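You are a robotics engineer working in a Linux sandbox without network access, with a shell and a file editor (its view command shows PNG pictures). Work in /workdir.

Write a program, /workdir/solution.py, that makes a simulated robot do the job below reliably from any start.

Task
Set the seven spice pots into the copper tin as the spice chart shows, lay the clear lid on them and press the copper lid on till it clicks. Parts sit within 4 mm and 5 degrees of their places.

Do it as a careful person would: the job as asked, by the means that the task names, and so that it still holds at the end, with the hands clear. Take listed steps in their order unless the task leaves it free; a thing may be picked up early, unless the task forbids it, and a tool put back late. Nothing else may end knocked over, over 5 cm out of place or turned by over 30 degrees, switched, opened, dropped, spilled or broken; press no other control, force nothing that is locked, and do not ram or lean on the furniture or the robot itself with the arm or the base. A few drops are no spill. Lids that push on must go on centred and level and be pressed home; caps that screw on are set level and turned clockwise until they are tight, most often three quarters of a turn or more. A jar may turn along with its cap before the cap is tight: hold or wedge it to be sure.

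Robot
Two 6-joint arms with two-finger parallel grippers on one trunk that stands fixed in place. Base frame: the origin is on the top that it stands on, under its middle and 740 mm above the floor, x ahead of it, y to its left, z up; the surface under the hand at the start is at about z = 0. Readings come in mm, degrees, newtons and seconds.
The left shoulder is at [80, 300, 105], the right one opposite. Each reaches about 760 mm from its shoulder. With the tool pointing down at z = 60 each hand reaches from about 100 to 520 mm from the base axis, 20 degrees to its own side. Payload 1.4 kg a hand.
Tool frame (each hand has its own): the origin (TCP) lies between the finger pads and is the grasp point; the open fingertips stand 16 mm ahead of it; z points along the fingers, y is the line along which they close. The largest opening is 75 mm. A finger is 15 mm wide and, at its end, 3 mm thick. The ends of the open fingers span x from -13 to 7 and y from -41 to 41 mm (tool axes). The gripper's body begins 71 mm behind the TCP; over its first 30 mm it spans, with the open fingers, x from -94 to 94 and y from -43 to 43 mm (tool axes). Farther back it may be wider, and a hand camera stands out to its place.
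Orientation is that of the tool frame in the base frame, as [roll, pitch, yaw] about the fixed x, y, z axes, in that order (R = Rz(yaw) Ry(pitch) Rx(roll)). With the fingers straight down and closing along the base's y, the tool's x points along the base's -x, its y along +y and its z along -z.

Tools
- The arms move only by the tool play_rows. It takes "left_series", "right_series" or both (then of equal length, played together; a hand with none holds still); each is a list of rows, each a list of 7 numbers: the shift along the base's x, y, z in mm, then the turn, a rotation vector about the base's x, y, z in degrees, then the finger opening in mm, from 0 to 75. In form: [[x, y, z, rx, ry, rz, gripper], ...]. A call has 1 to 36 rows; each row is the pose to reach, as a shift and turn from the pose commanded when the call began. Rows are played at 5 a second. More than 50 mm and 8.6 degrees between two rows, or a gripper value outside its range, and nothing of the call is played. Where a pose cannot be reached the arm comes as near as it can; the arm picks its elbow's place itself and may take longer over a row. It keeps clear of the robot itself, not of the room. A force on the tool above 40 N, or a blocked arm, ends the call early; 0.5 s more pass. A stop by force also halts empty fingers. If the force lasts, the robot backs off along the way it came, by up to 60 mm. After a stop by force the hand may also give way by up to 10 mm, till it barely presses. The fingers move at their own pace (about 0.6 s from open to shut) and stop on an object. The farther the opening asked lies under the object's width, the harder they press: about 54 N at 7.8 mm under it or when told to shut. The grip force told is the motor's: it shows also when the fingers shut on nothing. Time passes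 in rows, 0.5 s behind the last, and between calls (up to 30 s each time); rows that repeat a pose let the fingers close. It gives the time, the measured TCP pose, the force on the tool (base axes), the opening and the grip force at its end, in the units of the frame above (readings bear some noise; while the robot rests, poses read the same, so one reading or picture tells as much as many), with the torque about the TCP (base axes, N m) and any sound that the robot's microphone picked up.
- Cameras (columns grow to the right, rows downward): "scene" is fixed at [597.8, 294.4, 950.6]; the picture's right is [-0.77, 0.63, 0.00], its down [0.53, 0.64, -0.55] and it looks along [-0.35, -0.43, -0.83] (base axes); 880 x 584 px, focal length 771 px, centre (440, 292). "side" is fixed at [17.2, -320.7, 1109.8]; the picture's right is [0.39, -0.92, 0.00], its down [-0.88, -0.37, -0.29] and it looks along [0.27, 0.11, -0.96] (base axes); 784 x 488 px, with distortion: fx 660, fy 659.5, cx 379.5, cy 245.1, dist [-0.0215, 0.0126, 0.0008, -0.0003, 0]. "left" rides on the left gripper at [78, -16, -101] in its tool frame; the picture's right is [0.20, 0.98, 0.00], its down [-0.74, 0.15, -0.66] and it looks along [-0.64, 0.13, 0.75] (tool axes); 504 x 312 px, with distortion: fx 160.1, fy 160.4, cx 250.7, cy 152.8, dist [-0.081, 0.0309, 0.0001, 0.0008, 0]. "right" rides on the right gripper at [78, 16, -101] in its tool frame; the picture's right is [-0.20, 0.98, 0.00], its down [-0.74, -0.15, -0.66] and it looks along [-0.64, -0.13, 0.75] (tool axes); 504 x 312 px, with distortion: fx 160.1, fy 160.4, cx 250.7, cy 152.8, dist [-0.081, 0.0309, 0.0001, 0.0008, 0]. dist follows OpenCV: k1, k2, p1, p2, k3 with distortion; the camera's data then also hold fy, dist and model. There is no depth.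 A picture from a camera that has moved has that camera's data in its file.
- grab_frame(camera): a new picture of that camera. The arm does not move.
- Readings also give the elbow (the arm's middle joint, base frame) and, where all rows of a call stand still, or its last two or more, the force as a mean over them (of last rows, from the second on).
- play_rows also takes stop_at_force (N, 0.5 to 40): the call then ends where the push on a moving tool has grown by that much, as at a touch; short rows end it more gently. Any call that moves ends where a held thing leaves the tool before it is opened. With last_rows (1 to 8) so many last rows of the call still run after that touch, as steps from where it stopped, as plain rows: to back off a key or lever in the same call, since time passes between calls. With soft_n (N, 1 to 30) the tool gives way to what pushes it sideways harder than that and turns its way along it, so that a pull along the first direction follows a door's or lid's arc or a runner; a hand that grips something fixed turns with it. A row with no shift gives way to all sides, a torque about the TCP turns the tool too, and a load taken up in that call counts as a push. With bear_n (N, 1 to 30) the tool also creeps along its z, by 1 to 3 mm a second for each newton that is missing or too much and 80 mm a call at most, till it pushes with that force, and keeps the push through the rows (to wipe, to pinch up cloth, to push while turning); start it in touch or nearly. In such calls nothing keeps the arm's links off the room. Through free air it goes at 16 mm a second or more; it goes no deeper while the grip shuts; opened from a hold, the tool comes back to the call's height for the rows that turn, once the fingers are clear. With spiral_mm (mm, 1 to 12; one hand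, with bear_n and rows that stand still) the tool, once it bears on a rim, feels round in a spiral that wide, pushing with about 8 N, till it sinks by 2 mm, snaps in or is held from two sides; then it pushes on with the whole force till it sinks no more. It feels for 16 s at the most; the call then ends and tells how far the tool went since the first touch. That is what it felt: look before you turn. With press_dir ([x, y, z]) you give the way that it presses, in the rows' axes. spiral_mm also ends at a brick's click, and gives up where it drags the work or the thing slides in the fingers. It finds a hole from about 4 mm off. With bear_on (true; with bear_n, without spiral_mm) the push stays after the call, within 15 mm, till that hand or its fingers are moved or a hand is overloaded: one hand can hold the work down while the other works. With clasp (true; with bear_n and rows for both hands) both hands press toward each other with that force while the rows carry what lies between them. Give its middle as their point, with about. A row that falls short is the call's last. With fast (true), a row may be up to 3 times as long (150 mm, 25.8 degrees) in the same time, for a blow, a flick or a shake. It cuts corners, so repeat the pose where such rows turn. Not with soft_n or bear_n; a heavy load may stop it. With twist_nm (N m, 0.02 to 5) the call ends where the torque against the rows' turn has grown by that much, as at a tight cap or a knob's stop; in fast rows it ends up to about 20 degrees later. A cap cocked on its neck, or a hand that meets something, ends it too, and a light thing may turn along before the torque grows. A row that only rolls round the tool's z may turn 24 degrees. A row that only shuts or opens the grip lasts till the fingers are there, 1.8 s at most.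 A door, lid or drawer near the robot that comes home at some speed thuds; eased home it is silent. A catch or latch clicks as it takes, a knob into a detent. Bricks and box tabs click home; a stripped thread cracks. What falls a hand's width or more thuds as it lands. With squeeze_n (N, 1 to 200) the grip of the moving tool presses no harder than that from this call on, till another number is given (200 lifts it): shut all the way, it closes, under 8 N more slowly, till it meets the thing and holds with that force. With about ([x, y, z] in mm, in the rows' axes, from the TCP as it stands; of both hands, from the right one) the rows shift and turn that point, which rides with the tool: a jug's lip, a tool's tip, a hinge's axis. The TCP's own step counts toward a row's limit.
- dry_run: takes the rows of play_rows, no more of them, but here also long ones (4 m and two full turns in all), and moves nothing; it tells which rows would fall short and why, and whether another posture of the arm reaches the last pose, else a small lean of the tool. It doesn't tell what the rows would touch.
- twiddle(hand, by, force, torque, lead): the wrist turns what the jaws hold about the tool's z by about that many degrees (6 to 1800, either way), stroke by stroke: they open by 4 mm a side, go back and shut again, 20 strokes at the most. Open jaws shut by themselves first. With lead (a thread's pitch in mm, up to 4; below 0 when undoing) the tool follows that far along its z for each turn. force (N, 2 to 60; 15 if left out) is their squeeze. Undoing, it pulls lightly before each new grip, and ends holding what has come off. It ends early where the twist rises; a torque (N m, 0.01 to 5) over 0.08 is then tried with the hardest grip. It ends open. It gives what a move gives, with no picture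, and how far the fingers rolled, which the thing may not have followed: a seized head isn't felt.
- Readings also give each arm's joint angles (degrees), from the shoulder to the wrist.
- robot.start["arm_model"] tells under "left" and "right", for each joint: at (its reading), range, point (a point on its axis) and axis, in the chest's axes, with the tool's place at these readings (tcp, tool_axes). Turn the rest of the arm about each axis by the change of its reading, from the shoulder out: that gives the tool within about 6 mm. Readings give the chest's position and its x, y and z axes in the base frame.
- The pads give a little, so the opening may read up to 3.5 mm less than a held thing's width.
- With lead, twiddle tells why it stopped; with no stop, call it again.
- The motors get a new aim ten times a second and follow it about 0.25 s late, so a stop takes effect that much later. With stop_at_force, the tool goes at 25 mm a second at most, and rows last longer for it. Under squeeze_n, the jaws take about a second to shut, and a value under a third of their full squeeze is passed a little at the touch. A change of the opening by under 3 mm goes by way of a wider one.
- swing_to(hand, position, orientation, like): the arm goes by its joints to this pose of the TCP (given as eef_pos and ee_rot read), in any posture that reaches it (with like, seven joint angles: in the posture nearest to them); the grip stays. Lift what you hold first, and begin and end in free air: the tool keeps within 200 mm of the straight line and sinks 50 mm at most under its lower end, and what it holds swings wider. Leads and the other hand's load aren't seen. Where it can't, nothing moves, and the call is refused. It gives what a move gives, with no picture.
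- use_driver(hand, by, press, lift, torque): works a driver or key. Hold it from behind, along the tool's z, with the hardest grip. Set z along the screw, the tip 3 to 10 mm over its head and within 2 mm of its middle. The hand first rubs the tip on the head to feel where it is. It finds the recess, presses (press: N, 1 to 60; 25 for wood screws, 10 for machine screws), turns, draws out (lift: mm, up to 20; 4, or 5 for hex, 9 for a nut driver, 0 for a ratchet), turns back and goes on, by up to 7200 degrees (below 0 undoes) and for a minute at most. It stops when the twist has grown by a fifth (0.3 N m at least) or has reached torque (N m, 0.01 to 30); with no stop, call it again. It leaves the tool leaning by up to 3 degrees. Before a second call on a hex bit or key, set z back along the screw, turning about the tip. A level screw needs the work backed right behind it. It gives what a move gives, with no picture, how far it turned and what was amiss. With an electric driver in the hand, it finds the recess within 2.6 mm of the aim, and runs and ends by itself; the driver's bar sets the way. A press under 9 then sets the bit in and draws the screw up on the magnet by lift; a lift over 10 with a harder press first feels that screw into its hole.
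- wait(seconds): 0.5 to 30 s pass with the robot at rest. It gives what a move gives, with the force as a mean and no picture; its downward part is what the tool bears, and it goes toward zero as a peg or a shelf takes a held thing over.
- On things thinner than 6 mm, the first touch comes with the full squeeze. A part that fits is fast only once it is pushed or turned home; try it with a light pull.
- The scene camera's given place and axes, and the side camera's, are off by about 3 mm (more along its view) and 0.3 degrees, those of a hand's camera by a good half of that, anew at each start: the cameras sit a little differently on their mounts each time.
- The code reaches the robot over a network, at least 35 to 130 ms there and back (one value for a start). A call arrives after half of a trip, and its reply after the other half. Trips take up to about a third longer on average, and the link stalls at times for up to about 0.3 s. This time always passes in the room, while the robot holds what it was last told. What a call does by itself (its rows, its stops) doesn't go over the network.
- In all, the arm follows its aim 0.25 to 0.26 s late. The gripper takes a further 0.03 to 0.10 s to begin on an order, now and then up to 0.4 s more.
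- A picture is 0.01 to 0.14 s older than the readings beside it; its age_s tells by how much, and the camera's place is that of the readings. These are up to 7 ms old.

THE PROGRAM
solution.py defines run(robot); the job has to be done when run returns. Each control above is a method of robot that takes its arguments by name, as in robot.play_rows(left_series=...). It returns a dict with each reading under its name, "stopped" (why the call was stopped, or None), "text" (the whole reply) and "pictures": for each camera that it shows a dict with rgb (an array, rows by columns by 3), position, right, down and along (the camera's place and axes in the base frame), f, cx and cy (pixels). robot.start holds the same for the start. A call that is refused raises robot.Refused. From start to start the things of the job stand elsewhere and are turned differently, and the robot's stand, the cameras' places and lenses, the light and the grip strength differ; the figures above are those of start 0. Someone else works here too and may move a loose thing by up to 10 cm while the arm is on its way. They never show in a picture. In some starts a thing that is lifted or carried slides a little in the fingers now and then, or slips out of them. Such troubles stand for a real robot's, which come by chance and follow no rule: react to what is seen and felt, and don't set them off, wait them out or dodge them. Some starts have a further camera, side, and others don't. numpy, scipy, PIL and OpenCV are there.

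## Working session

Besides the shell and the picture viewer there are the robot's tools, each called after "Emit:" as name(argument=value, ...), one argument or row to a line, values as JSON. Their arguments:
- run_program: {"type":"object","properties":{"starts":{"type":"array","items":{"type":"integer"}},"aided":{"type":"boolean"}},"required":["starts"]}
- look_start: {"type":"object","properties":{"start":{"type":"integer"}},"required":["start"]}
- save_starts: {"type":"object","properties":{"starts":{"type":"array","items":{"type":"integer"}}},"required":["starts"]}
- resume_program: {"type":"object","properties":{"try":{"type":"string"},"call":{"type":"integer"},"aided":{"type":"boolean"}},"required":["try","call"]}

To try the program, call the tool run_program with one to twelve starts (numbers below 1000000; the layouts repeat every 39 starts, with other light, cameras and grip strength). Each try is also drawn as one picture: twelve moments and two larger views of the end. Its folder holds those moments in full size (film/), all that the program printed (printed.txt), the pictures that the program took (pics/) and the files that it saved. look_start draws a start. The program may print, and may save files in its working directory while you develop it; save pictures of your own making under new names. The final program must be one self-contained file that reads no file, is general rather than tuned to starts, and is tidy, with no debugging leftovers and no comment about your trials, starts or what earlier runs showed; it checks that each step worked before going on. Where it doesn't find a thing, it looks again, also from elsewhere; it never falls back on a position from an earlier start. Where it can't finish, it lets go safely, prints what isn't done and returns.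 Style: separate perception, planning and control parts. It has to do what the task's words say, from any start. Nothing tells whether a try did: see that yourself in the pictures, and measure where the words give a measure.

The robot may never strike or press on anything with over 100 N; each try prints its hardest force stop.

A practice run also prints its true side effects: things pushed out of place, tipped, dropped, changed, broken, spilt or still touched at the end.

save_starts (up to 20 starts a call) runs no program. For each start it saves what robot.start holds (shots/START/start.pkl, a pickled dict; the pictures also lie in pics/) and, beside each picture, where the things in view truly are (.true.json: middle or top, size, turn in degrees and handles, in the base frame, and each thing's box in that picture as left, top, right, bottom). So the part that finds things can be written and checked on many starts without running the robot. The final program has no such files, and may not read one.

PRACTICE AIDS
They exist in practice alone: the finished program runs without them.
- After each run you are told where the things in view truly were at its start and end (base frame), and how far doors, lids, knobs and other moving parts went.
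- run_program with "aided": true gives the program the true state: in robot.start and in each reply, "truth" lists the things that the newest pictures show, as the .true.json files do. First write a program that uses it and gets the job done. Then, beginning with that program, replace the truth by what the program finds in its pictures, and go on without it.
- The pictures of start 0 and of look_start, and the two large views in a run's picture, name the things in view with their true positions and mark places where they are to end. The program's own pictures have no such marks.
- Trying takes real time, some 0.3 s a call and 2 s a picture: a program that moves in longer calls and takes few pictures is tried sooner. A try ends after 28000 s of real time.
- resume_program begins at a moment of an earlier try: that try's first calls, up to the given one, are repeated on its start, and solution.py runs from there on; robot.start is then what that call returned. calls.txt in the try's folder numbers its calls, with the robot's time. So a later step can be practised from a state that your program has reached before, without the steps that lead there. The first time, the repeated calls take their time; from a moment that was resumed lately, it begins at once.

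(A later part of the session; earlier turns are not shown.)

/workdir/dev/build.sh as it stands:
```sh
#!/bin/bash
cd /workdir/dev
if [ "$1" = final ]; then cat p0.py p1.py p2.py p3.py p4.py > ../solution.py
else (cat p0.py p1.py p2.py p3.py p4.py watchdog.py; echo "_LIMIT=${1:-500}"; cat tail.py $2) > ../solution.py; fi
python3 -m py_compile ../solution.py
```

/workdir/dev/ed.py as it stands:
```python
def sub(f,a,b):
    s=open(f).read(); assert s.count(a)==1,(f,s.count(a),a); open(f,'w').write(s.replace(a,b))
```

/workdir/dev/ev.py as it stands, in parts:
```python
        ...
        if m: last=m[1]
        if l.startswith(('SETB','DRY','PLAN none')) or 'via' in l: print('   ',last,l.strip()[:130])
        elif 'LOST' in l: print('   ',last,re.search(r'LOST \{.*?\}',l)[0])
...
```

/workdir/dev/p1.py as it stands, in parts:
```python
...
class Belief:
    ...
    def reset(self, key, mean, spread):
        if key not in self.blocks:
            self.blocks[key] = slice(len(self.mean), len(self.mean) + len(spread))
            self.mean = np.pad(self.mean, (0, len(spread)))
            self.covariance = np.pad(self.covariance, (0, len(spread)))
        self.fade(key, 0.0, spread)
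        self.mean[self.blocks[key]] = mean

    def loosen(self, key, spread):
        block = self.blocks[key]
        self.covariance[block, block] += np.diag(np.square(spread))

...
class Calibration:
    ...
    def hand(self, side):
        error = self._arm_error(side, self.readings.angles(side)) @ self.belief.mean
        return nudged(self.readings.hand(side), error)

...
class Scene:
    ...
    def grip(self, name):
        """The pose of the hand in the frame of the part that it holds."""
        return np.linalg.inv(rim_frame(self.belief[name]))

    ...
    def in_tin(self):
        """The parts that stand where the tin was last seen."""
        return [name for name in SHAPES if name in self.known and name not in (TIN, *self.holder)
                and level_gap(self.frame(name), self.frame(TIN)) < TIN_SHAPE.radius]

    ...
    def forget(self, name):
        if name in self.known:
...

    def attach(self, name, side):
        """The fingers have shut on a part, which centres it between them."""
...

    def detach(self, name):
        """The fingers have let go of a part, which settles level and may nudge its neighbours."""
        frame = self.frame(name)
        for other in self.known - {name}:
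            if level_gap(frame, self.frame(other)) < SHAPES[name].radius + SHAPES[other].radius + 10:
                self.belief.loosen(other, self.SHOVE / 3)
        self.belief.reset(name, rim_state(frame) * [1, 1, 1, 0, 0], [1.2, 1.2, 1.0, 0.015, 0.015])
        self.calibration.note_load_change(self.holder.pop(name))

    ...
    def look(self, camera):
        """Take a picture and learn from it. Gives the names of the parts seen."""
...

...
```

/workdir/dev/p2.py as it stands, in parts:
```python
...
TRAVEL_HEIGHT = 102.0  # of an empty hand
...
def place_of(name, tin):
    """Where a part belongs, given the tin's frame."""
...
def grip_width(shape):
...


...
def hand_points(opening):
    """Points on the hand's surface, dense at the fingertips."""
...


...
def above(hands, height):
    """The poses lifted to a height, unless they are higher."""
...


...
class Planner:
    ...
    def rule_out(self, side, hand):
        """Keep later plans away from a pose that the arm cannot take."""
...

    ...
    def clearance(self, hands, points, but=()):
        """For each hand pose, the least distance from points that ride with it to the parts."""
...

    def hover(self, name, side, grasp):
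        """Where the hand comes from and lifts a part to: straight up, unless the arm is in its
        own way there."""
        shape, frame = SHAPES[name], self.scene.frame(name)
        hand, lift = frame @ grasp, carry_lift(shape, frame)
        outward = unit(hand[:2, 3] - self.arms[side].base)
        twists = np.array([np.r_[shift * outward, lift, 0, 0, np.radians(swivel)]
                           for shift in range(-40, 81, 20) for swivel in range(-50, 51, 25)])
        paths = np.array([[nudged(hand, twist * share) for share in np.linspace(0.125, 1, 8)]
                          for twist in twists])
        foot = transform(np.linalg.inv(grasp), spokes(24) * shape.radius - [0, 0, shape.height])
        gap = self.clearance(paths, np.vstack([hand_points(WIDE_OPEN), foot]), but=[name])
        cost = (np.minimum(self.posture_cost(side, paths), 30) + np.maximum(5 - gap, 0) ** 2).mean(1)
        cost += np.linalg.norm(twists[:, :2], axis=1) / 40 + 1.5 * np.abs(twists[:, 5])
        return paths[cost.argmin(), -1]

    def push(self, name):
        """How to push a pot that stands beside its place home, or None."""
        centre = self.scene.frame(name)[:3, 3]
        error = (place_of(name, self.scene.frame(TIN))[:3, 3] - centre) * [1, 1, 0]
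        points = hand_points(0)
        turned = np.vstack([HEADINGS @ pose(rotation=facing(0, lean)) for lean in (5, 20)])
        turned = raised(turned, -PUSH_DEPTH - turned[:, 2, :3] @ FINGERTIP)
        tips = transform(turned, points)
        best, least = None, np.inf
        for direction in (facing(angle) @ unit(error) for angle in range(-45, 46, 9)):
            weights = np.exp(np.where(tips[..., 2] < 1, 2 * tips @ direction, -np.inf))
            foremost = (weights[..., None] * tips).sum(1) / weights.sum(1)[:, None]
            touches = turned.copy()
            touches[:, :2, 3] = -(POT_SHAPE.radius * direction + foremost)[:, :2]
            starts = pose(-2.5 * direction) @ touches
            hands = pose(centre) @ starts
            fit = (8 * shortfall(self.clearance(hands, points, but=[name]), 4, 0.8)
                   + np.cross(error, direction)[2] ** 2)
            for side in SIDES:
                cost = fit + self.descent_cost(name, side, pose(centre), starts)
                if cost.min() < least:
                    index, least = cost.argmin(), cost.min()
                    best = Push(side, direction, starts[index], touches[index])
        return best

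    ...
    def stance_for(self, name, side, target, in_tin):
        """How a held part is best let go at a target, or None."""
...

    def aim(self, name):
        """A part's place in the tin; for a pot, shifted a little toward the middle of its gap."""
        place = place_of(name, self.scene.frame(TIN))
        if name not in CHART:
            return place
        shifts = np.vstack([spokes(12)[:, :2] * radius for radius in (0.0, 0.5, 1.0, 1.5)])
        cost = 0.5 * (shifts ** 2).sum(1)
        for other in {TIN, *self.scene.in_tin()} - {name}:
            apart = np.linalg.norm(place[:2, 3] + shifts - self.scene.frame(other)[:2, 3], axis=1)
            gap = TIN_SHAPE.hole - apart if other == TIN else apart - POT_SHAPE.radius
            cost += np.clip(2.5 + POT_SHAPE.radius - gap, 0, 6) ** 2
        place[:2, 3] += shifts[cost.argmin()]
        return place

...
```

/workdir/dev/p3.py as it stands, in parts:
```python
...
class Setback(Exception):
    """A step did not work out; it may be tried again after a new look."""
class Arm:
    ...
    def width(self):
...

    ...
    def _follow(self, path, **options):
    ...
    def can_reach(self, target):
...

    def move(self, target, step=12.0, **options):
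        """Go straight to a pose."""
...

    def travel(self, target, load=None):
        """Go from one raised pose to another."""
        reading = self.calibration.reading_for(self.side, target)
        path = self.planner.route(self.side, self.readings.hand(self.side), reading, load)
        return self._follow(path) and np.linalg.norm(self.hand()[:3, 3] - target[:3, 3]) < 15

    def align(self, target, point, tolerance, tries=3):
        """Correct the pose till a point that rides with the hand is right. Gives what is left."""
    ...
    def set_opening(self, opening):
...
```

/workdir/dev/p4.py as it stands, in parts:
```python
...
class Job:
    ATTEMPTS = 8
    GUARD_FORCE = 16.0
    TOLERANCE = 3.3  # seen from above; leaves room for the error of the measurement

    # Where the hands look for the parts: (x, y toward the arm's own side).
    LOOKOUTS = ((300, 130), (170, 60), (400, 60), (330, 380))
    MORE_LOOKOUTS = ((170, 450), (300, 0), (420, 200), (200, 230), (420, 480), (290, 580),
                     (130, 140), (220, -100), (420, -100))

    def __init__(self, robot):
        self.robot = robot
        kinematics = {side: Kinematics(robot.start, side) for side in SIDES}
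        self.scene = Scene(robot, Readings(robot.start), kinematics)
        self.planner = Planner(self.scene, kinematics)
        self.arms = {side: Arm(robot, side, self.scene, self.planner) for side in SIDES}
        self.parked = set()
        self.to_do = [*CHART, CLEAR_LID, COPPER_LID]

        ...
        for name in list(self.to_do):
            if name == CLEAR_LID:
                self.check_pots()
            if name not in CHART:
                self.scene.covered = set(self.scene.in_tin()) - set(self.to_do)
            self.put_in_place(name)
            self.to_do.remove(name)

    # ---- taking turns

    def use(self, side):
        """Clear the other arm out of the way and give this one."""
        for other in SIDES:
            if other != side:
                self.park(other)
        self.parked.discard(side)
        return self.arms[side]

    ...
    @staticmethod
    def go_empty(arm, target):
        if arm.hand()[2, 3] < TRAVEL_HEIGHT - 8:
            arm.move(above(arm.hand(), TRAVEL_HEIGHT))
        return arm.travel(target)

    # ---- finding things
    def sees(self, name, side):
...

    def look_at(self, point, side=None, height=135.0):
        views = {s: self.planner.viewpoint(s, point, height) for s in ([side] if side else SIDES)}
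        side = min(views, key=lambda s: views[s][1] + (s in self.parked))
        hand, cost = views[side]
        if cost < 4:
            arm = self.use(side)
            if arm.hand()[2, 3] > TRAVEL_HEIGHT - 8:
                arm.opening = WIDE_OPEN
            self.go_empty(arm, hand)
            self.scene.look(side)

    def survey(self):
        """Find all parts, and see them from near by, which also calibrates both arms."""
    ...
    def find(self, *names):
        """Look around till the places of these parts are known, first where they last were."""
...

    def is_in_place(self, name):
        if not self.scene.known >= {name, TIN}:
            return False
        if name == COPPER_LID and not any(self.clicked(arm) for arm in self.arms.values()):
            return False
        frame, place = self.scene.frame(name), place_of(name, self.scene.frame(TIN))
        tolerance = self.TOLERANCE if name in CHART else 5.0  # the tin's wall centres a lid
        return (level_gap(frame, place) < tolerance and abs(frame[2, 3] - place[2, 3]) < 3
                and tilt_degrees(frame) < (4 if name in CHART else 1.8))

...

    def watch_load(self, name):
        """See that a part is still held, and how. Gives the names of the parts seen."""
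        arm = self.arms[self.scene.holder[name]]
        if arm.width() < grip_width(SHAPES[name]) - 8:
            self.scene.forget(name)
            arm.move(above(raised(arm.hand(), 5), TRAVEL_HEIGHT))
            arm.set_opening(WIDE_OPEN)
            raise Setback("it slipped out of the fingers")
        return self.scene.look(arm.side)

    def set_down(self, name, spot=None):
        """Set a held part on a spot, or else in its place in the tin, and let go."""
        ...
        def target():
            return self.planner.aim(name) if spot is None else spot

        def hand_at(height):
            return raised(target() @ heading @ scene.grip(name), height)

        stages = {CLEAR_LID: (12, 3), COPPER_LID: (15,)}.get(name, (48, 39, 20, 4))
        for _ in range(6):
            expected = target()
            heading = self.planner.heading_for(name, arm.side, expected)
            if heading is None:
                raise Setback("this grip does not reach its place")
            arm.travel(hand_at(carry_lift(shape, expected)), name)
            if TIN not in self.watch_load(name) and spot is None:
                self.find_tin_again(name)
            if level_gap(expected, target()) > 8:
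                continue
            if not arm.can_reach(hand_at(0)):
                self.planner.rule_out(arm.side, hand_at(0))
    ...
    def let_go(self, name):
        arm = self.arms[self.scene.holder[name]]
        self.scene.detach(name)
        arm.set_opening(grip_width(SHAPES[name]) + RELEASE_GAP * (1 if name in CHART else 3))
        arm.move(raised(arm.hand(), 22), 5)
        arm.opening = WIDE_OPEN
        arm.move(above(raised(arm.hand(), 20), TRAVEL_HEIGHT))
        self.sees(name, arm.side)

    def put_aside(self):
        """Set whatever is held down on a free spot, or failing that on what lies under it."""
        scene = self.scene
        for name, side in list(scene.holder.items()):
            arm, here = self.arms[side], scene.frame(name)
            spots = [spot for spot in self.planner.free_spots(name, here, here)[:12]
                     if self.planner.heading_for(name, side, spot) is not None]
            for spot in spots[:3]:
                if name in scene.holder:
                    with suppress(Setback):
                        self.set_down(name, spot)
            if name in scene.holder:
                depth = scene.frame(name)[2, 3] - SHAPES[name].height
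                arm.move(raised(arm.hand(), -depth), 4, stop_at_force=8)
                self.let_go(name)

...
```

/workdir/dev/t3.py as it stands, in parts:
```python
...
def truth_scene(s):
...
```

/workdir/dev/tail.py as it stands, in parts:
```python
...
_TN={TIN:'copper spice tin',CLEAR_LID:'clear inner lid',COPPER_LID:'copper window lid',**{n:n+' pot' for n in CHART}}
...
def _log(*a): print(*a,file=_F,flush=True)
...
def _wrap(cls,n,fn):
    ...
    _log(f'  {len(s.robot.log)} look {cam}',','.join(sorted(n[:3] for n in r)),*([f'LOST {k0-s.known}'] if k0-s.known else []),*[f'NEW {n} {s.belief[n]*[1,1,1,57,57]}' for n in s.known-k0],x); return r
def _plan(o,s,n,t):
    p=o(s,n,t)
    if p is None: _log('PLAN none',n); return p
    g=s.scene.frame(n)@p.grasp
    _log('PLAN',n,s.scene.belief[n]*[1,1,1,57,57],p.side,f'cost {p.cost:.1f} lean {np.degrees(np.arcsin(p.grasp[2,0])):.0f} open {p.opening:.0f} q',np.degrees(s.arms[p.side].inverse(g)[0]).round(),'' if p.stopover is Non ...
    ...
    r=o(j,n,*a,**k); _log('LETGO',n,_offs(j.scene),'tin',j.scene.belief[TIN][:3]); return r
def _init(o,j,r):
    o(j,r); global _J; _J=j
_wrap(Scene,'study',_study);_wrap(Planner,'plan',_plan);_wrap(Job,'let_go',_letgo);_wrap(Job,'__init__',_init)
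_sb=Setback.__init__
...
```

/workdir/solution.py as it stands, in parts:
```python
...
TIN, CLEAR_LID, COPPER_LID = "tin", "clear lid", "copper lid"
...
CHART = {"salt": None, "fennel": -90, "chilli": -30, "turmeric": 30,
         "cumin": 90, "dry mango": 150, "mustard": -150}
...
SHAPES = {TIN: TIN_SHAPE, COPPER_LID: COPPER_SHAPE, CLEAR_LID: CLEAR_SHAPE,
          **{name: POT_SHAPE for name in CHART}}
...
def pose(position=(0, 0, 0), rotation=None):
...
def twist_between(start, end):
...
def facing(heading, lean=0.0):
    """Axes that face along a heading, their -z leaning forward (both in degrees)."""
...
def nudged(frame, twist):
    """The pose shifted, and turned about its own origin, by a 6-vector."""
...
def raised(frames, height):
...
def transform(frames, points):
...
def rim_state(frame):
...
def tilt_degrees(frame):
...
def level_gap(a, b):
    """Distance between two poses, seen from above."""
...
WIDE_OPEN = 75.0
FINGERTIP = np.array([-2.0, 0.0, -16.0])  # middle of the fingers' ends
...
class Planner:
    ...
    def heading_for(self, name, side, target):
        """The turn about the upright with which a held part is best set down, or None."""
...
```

```bash
cd /workdir/dev; python3 - <<'EOF'
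from ed import sub
s=open('p4.py').read()
def cut(a,b,new):
    global s
    i=s.index(a); j=s.index(b,i); s=s[:i]+new+s[j:]
def rep(a,b):
    global s
    assert s.count(a)==1,(s.count(a),a); s=s.replace(a,b)
cut("    ATTEMPTS = 8","    # Where the hands",'''    ATTEMPTS = 14
    PUSHES = 4  # for each time that a pot is set down
    GUARD_FORCE = 16.0
    TOLERANCE = 3.8  # of a pot's place, seen from above
    PUSH_RANGE = (2.4, 15.0)  # a pot that stands this far from its place is pushed there

''')
cut("        self.to_do = [*CHART","    # ---- taking turns",'''        self.pushes = dict.fromkeys(SHAPES, 0)
        self.to_do = [*CHART, CLEAR_LID, COPPER_LID]

    def carry_out(self):
        self.survey()
        for name in CHART:
            self.put_in_place(name)
            self.to_do.remove(name)
            self.check_pots()
        self.look_at(self.scene.frame(TIN)[:3, 3], height=110)
        self.check_pots()
        for name in (CLEAR_LID, COPPER_LID):
            self.scene.covered = set(self.scene.in_tin()) - set(self.to_do)
            self.put_in_place(name)
            self.to_do.remove(name)

''')
rep('''    def go_empty(arm, target):
        if arm.hand()[2, 3] < TRAVEL_HEIGHT - 8:
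            arm.move(above(arm.hand(), TRAVEL_HEIGHT))
        return arm.travel(target)
''','''    def go_empty(arm, target, opening=WIDE_OPEN):
        if arm.hand()[2, 3] < TRAVEL_HEIGHT - 8:
            arm.move(above(arm.hand(), TRAVEL_HEIGHT))
        arm.opening = opening
        arm.travel(target)
''')
rep('''            arm = self.use(side)
            if arm.hand()[2, 3] > TRAVEL_HEIGHT - 8:
                arm.opening = WIDE_OPEN
            self.go_empty(arm, hand)
''','''            self.go_empty(self.use(side), hand)
''')
cut("    def is_in_place","    def watch_load",'''    def is_in_place(self, name, tolerance=TOLERANCE):
        if not self.scene.known >= {name, TIN}:
            return False
        if name == COPPER_LID and not any(self.clicked(arm) for arm in self.arms.values()):
            return False
        error = self.planner.way_home(name)
        tolerance, tilt = (tolerance, 4.0) if name in CHART else (5.0, 1.8)  # the tin centres a lid
        return (np.linalg.norm(error[:2]) < tolerance and abs(error[2]) < 3
                and tilt_degrees(self.scene.frame(name)) < tilt)

    def needs_push(self, name):
        neat, near = (self.is_in_place(name, limit) for limit in self.PUSH_RANGE)
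        return name in CHART and near and not neat and self.pushes[name] < self.PUSHES

    @staticmethod
    def clicked(arm):
        return "snap" in arm.heard or "click" in arm.heard

    def check_pots(self):
        """Go over the pots set so far, as the hand or a later pot may have shifted them."""
        placed = [name for name in CHART if name not in self.to_do]
        for _ in range(3):
            for name in placed:
                self.put_in_place(name)
            if all(map(self.is_in_place, placed)):
                return
        raise Setback("the pots do not stay in their places")

    # ---- moving one part

    def put_in_place(self, name):
        trouble = "it does not sit right"
        for _ in range(self.ATTEMPTS):
            self.find(name, TIN)
            push = self.needs_push(name) and self.planner.push(name)
            try:
                if push:
                    self.push_home(name, push)
                elif self.is_in_place(name):
                    return
                else:
                    self.set_down(name, self.pick_up(name).stopover)
            except Setback as setback:
                trouble = str(setback)
                print(f"{name}: {trouble}")
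                self.put_aside()
        if not self.is_in_place(name):
            raise Setback(f"{name}: {trouble}")

    def push_home(self, name, push):
        """Slide a pot to its place with the shut fingertips, watching it go."""
        scene, arm = self.scene, self.use(push.side)
        self.pushes[name] += 1

        def by_pot(hand, height=0.0):
            return pose(scene.frame(name)[:3, 3]) @ raised(hand, height)

        def step_down(height, lower):
            scene.look(arm.side)
            if (not scene.known >= {name, TIN} or level_gap(arm.hand(), by_pot(push.start)) > 15
                    or self.planner.way_home(name) @ push.direction < 1.2):
                return False
            arm.align(by_pot(push.start, height), FINGERTIP, 0.8)
            return arm.move(by_pot(push.start, lower), 5, stop_at_force=self.GUARD_FORCE)

        self.go_empty(arm, by_pot(push.start, 45), opening=0)
        if step_down(45, 16) and step_down(16, 0):
            for _ in range(6):
                left = self.planner.way_home(name) @ push.direction
                goal = pose(left * push.direction) @ by_pot(push.touch)
                nearer = nudged(arm.hand(), 0.75 * twist_between(arm.hand(), goal))
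                if left < 0.7 or not arm.move(nearer, 2, stop_at_force=self.GUARD_FORCE):
                    break
                scene.touch(name)
                scene.look(arm.side)
        arm.move(above(arm.hand(), TRAVEL_HEIGHT), 8)
        arm.set_opening(WIDE_OPEN)
        scene.look(arm.side)

    def approach(self, name):
        """Bring a hand over a part and see that it still stands there. Gives how to pick it."""
        scene = self.scene
        for _ in range(8):
            self.find(name, TIN)
            expected = scene.frame(name)
            pick = self.planner.pick(name)
            if pick is None:
                self.look_at(expected[:3, 3])
                break
            arm = self.use(pick.side)
            self.go_empty(arm, expected @ pick.hover, pick.opening)
            if not self.sees(name, pick.side):
                scene.forget(name)
            elif self.planner.still_fits(name, pick, expected):
                if arm.can_reach(scene.frame(name) @ pick.grasp):
                    return pick
                self.planner.rule_out(pick.side, scene.frame(name) @ pick.grasp)
        raise Setback("found no way to get a hand to it")

    def pick_up(self, name):
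        scene, pick = self.scene, self.approach(name)
        arm, way_up = self.arms[pick.side], twist_between(pick.grasp, pick.hover)
        poised = nudged(pick.grasp, way_up * 22 / max(way_up[2], 22))
        arm.move(scene.frame(name) @ poised)
        if not self.sees(name, pick.side) or level_gap(arm.hand(), scene.frame(name) @ poised) > 10:
            raise Setback("it is no longer under the hand")
        arm.align(scene.frame(name) @ poised, FINGERTIP, 2.0)
        grasp, hover = scene.frame(name) @ pick.grasp, scene.frame(name) @ pick.hover
        if (not arm.move(grasp, 5, stop_at_force=self.GUARD_FORCE)
                or arm.align(grasp, FINGERTIP, 1.0) > 4):
            self.planner.rule_out(pick.side, grasp)
            arm.move(hover)
            raise Setback("the fingers did not get down to it")
        arm.set_opening(0)
        if abs(arm.width() - grip_width(SHAPES[name]) + 1.5) > 4:
            arm.set_opening(pick.opening)
            arm.move(hover)
            scene.forget(name)
            raise Setback("the fingers did not shut on it")
        scene.attach(name, pick.side)
        self.pushes[name] = 0
        lifted = nudged(arm.hand(), twist_between(grasp, hover))
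        arm.move(raised(arm.hand(), 12), 6)
        arm.move(lifted, 10)
        self.watch_load(name)
        return pick

''')
rep('''target() @ heading @ scene''','''target() @ stance @ scene''')
rep('''            heading = self.planner.heading_for(name, arm.side, expected)
            if heading is None:''','''            stance = self.planner.stance_for(name, arm.side, expected, in_tin=spot is None)
            if stance is None:''')
rep("self.planner.heading_for(name, side, spot) is not None","self.planner.stance_for(name, side, spot, in_tin=False) is not None")
rep("RELEASE_GAP * (1 if name in CHART else 3))","(8 if name in CHART else 15))")
open('p4.py','w').write(s)
sub('p2.py','''    def hover(self''','''    def still_fits(self, name, pick, expected):
        """Whether a part stands about as it did when a pick was planned, with room for the hand."""
        frame = self.scene.frame(name)
        gap = self.clearance(frame @ pick.grasp[None], hand_points(pick.opening), but=[name])[0]
        return (gap >= 0 and level_gap(expected, frame) < 10
                and tilt_degrees(np.linalg.inv(expected) @ frame) < 5)

    def hover(self''')
sub('p2.py','''        centre = self.scene.frame(name)[:3, 3]
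        error = (place_of(name, self.scene.frame(TIN))[:3, 3] - centre) * [1, 1, 0]
''','''        centre, error = self.scene.frame(name)[:3, 3], self.way_home(name) * [1, 1, 0]
''')
sub('p2.py','''    def aim(self''','''    def way_home(self, name):
        """The shift that would bring a part to its place."""
        return place_of(name, self.scene.frame(TIN))[:3, 3] - self.scene.frame(name)[:3, 3]

    def aim(self''')
sub('p1.py','''    def detach(self, name):
        """The fingers have let go of a part, which settles level and may nudge its neighbours."""
        frame = self.frame(name)
        for other in self.known - {name}:
            if level_gap(frame, self.frame(other)) < SHAPES[name].radius + SHAPES[other].radius + 10:
                self.belief.loosen(other, self.SHOVE / 3)
        self.belief.reset(name, rim_state(frame) * [1, 1, 1, 0, 0], [1.2, 1.2, 1.0, 0.015, 0.015])
''','''    def touch(self, name):
        """The fingers may have shifted a part and its neighbours."""
        for other in self.known:
            reach = SHAPES[name].radius + SHAPES[other].radius + 10
            if level_gap(self.frame(name), self.frame(other)) < reach:
                self.belief.loosen(other, self.SHOVE * (0.7 if other == name else 0.3))

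    def detach(self, name):
        """The fingers have let go of a part, which settles level."""
        self.touch(name)
        level = rim_state(self.frame(name)) * [1, 1, 1, 0, 0]
        self.belief.reset(name, level, [1.2, 1.2, 2.5, 0.015, 0.015])
''')
sub('p3.py',"        return self._follow(path) and np.linalg.norm(self.hand()[:3, 3] - target[:3, 3]) < 15\n","        self._follow(path)\n")
sub('tail.py',"def _plan(o,s,n,t):\n    p=o(s,n,t)","def _plan(o,s,n):\n    p=o(s,n)")
sub('tail.py',"_wrap(Planner,'plan',_plan)","_wrap(Planner,'pick',_plan);_wrap(Job,'push_home',_push);_wrap(Planner,'stance_for',_stance)")
sub('tail.py',"def _init(",'''def _terr(j,n):
    T=j.robot.truth
    return (np.array(T[_TN[n]]['centre'])-place_of(n,pose(T[_TN[TIN]]['centre']))[:3,3])[:2] if _TN[n] in T and _TN[TIN] in T else ''
def _push(o,j,n,p):
    a=f'PUSH {n} {p.side} dir {p.direction[:2]} est {-j.planner.way_home(n)[:2]} true {_terr(j,n)}'; o(j,n,p); _log(a,f'=> est {-j.planner.way_home(n)[:2]} true {_terr(j,n)}')
def _stance(o,s,n,side,t,in_tin):
    r=o(s,n,side,t,in_tin)
    if r is not None:
        h=(t@r@s.scene.grip(n))[None]; _log('STANCE',n,f'head {np.degrees(np.arctan2(r[1,0],r[0,0])):.0f} up {r[2,3]:.0f} tip {tilt_degrees(r):.0f} gaps',np.array([s.clearance(h,hand_points(grip_width(SHAPES[n])+w),[n])[0] for w in (0,13.5)]),'tip',transform(s.scene.grip(n),FINGERTIP[None])[0])
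    return r
def _init(''')
sub('ev.py',"'PLAN none'))","'PLAN none','PUSH','STANCE mus'))")
EOF
./build.sh 1100; python3 -m pyflakes ../solution.py 2>/dev/null | head; cat > t12.py <<'EOF'
from t3 import *
for s in (8,37):
    sc,pl=truth_scene(s)
    for n in CHART: sc.belief.reset(n,rim_state(place_of(n,sc.frame(TIN))),np.ones(5))
    for n in ('salt','fennel','dry mango','mustard'):
        o=''
        for a in range(0,360,45):
            e=facing(a+(CHART[n] or 0))[:,0]*3
            sc.belief.reset(n,rim_state(pose(e)@place_of(n,sc.frame(TIN))),np.ones(5)); t=time.time(); p=pl.push(n)
            if p is None: o+=f' {a}:-'; continue
            h=pose(sc.frame(n)[:3,3])@p.start
            o+=f' {a}:{p.side[0]} sk{np.degrees(np.arccos(min(1,-p.direction@e/3))):.0f} g{pl.clearance(h[None],hand_points(0),[n])[0]:.1f}/{pl.clearance(h[None],hand_points(0),[m for m in SHAPES if m!=n])[0]:.1f}'
        sc.belief.reset(n,rim_state(place_of(n,sc.frame(TIN))),np.ones(5)); print(s,n[:3],o,round(time.time()-t,2))
EOF
OMP_NUM_THREADS=1 timeout 200 python3 t12.py; cat mock0.py | head -30
```

```text
8 sal  0:- 45:- 90:- 135:- 180:- 225:- 270:- 315:- 0.14
8 fen  0:r sk45 g1.2/2.3 45:l sk27 g4.1/2.2 90:r sk9 g4.1/2.0 135:r sk45 g0.8/2.4 180:- 225:r sk45 g0.8/2.4 270:r sk9 g3.6/2.6 315:l sk27 g4.4/2.4 0.15
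8 dry  0:l sk45 g1.2/2.3 45:r sk27 g4.4/2.4 90:l sk9 g4.1/2.0 135:l sk45 g0.8/2.4 180:- 225:l sk45 g0.8/2.4 270:l sk9 g4.1/2.0 315:l sk27 g4.1/2.2 0.14
8 mus  0:r sk45 g1.2/2.3 45:l sk27 g4.1/2.2 90:l sk9 g4.1/2.0 135:l sk45 g0.8/2.4 180:- 225:l sk45 g0.8/2.4 270:r sk9 g4.1/2.0 315:l sk27 g4.4/2.4 0.14
37 sal  0:- 45:- 90:- 135:- 180:- 225:- 270:- 315:- 0.14
37 fen  0:r sk45 g1.2/2.3 45:r sk27 g4.1/2.2 90:r sk9 g3.8/2.3 135:r sk45 g0.8/2.4 180:- 225:r sk45 g0.8/2.4 270:r sk9 g3.5/2.4 315:r sk27 g3.8/2.5 0.14
37 dry  0:l sk45 g1.2/2.3 45:r sk27 g3.5/2.5 90:r sk9 g2.7/2.4 135:r sk45 g0.8/2.4 180:- 225:r sk45 g0.8/2.4 270:r sk9 g3.7/2.0 315:r sk27 g4.1/2.2 0.14
37 mus  0:- 45:r sk27 g4.1/2.2 90:r sk18 g3.2/2.2 135:- 180:- 225:r sk45 g0.8/2.4 270:r sk18 g3.4/2.2 315:r sk27 g4.1/2.2 0.14
import sys; sys.path.insert(0,'/workdir')
from common import *; import solution as S
from scipy.spatial.transform import Rotation as Rot
class M:
    def __init__(s):
        s.start,T=load(10); s.start['truth']=list(T.values()); s.l=dict(s.start); s.n=0
    def play_rows(s,**kw):
        s.l=dict(s.l); s.n+=1
        for h in('left','right'):
            if h+'_series' in kw:
                r=kw[h+'_series'][-1]; p=np.array(s.l[h+'_eef_pos'])+r[:3]; R=Rot.from_rotvec(r[3:6],degrees=True)*Rot.from_euler('xyz',s.l[h+'_ee_rot'],degrees=True)
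                s.l[h+'_eef_pos']=p; s.l[h+'_ee_rot']=R.as_euler('xyz',degrees=True)
                s.l[h+'_joint angles']=np.insert(np.degrees(S.Kin(s.start,h).ik(p,R.as_matrix())[0]),2,0)
        return s.l
    def grab_frame(s,camera): return {}
m=M(); S.run(m); print(m.n)
```

```bash
cd /workdir/dev; python3 - <<'EOF'
from ed import sub
sub('p2.py',"range(-45, 46, 9)","range(-36, 37, 9)")
sub('p2.py',"but=[name]), 4, 0.8)","but=[name]), 4, 1.5)")
EOF
cat > e8.py <<'EOF'
def _aim(o,s,n):
    r=o(s,n)
    if n=='cumin': r[0,3]-=4
    return r
_wrap(Planner,'aim',_aim)
EOF
./build.sh 1300 e8.py; cat watchdog.py
```

```text
import signal as _sg, threading as _th, os as _os
def _arm_watchdog(sec):
    def _boom(*a): raise SystemExit('WATCHDOG')
    try:
        _sg.signal(_sg.SIGALRM,_boom); _sg.alarm(int(sec))
    except Exception as e: print('no alarm',e)
    t=_th.Timer(sec+20,lambda:_os._exit(3)); t.daemon=True; t.start()
```

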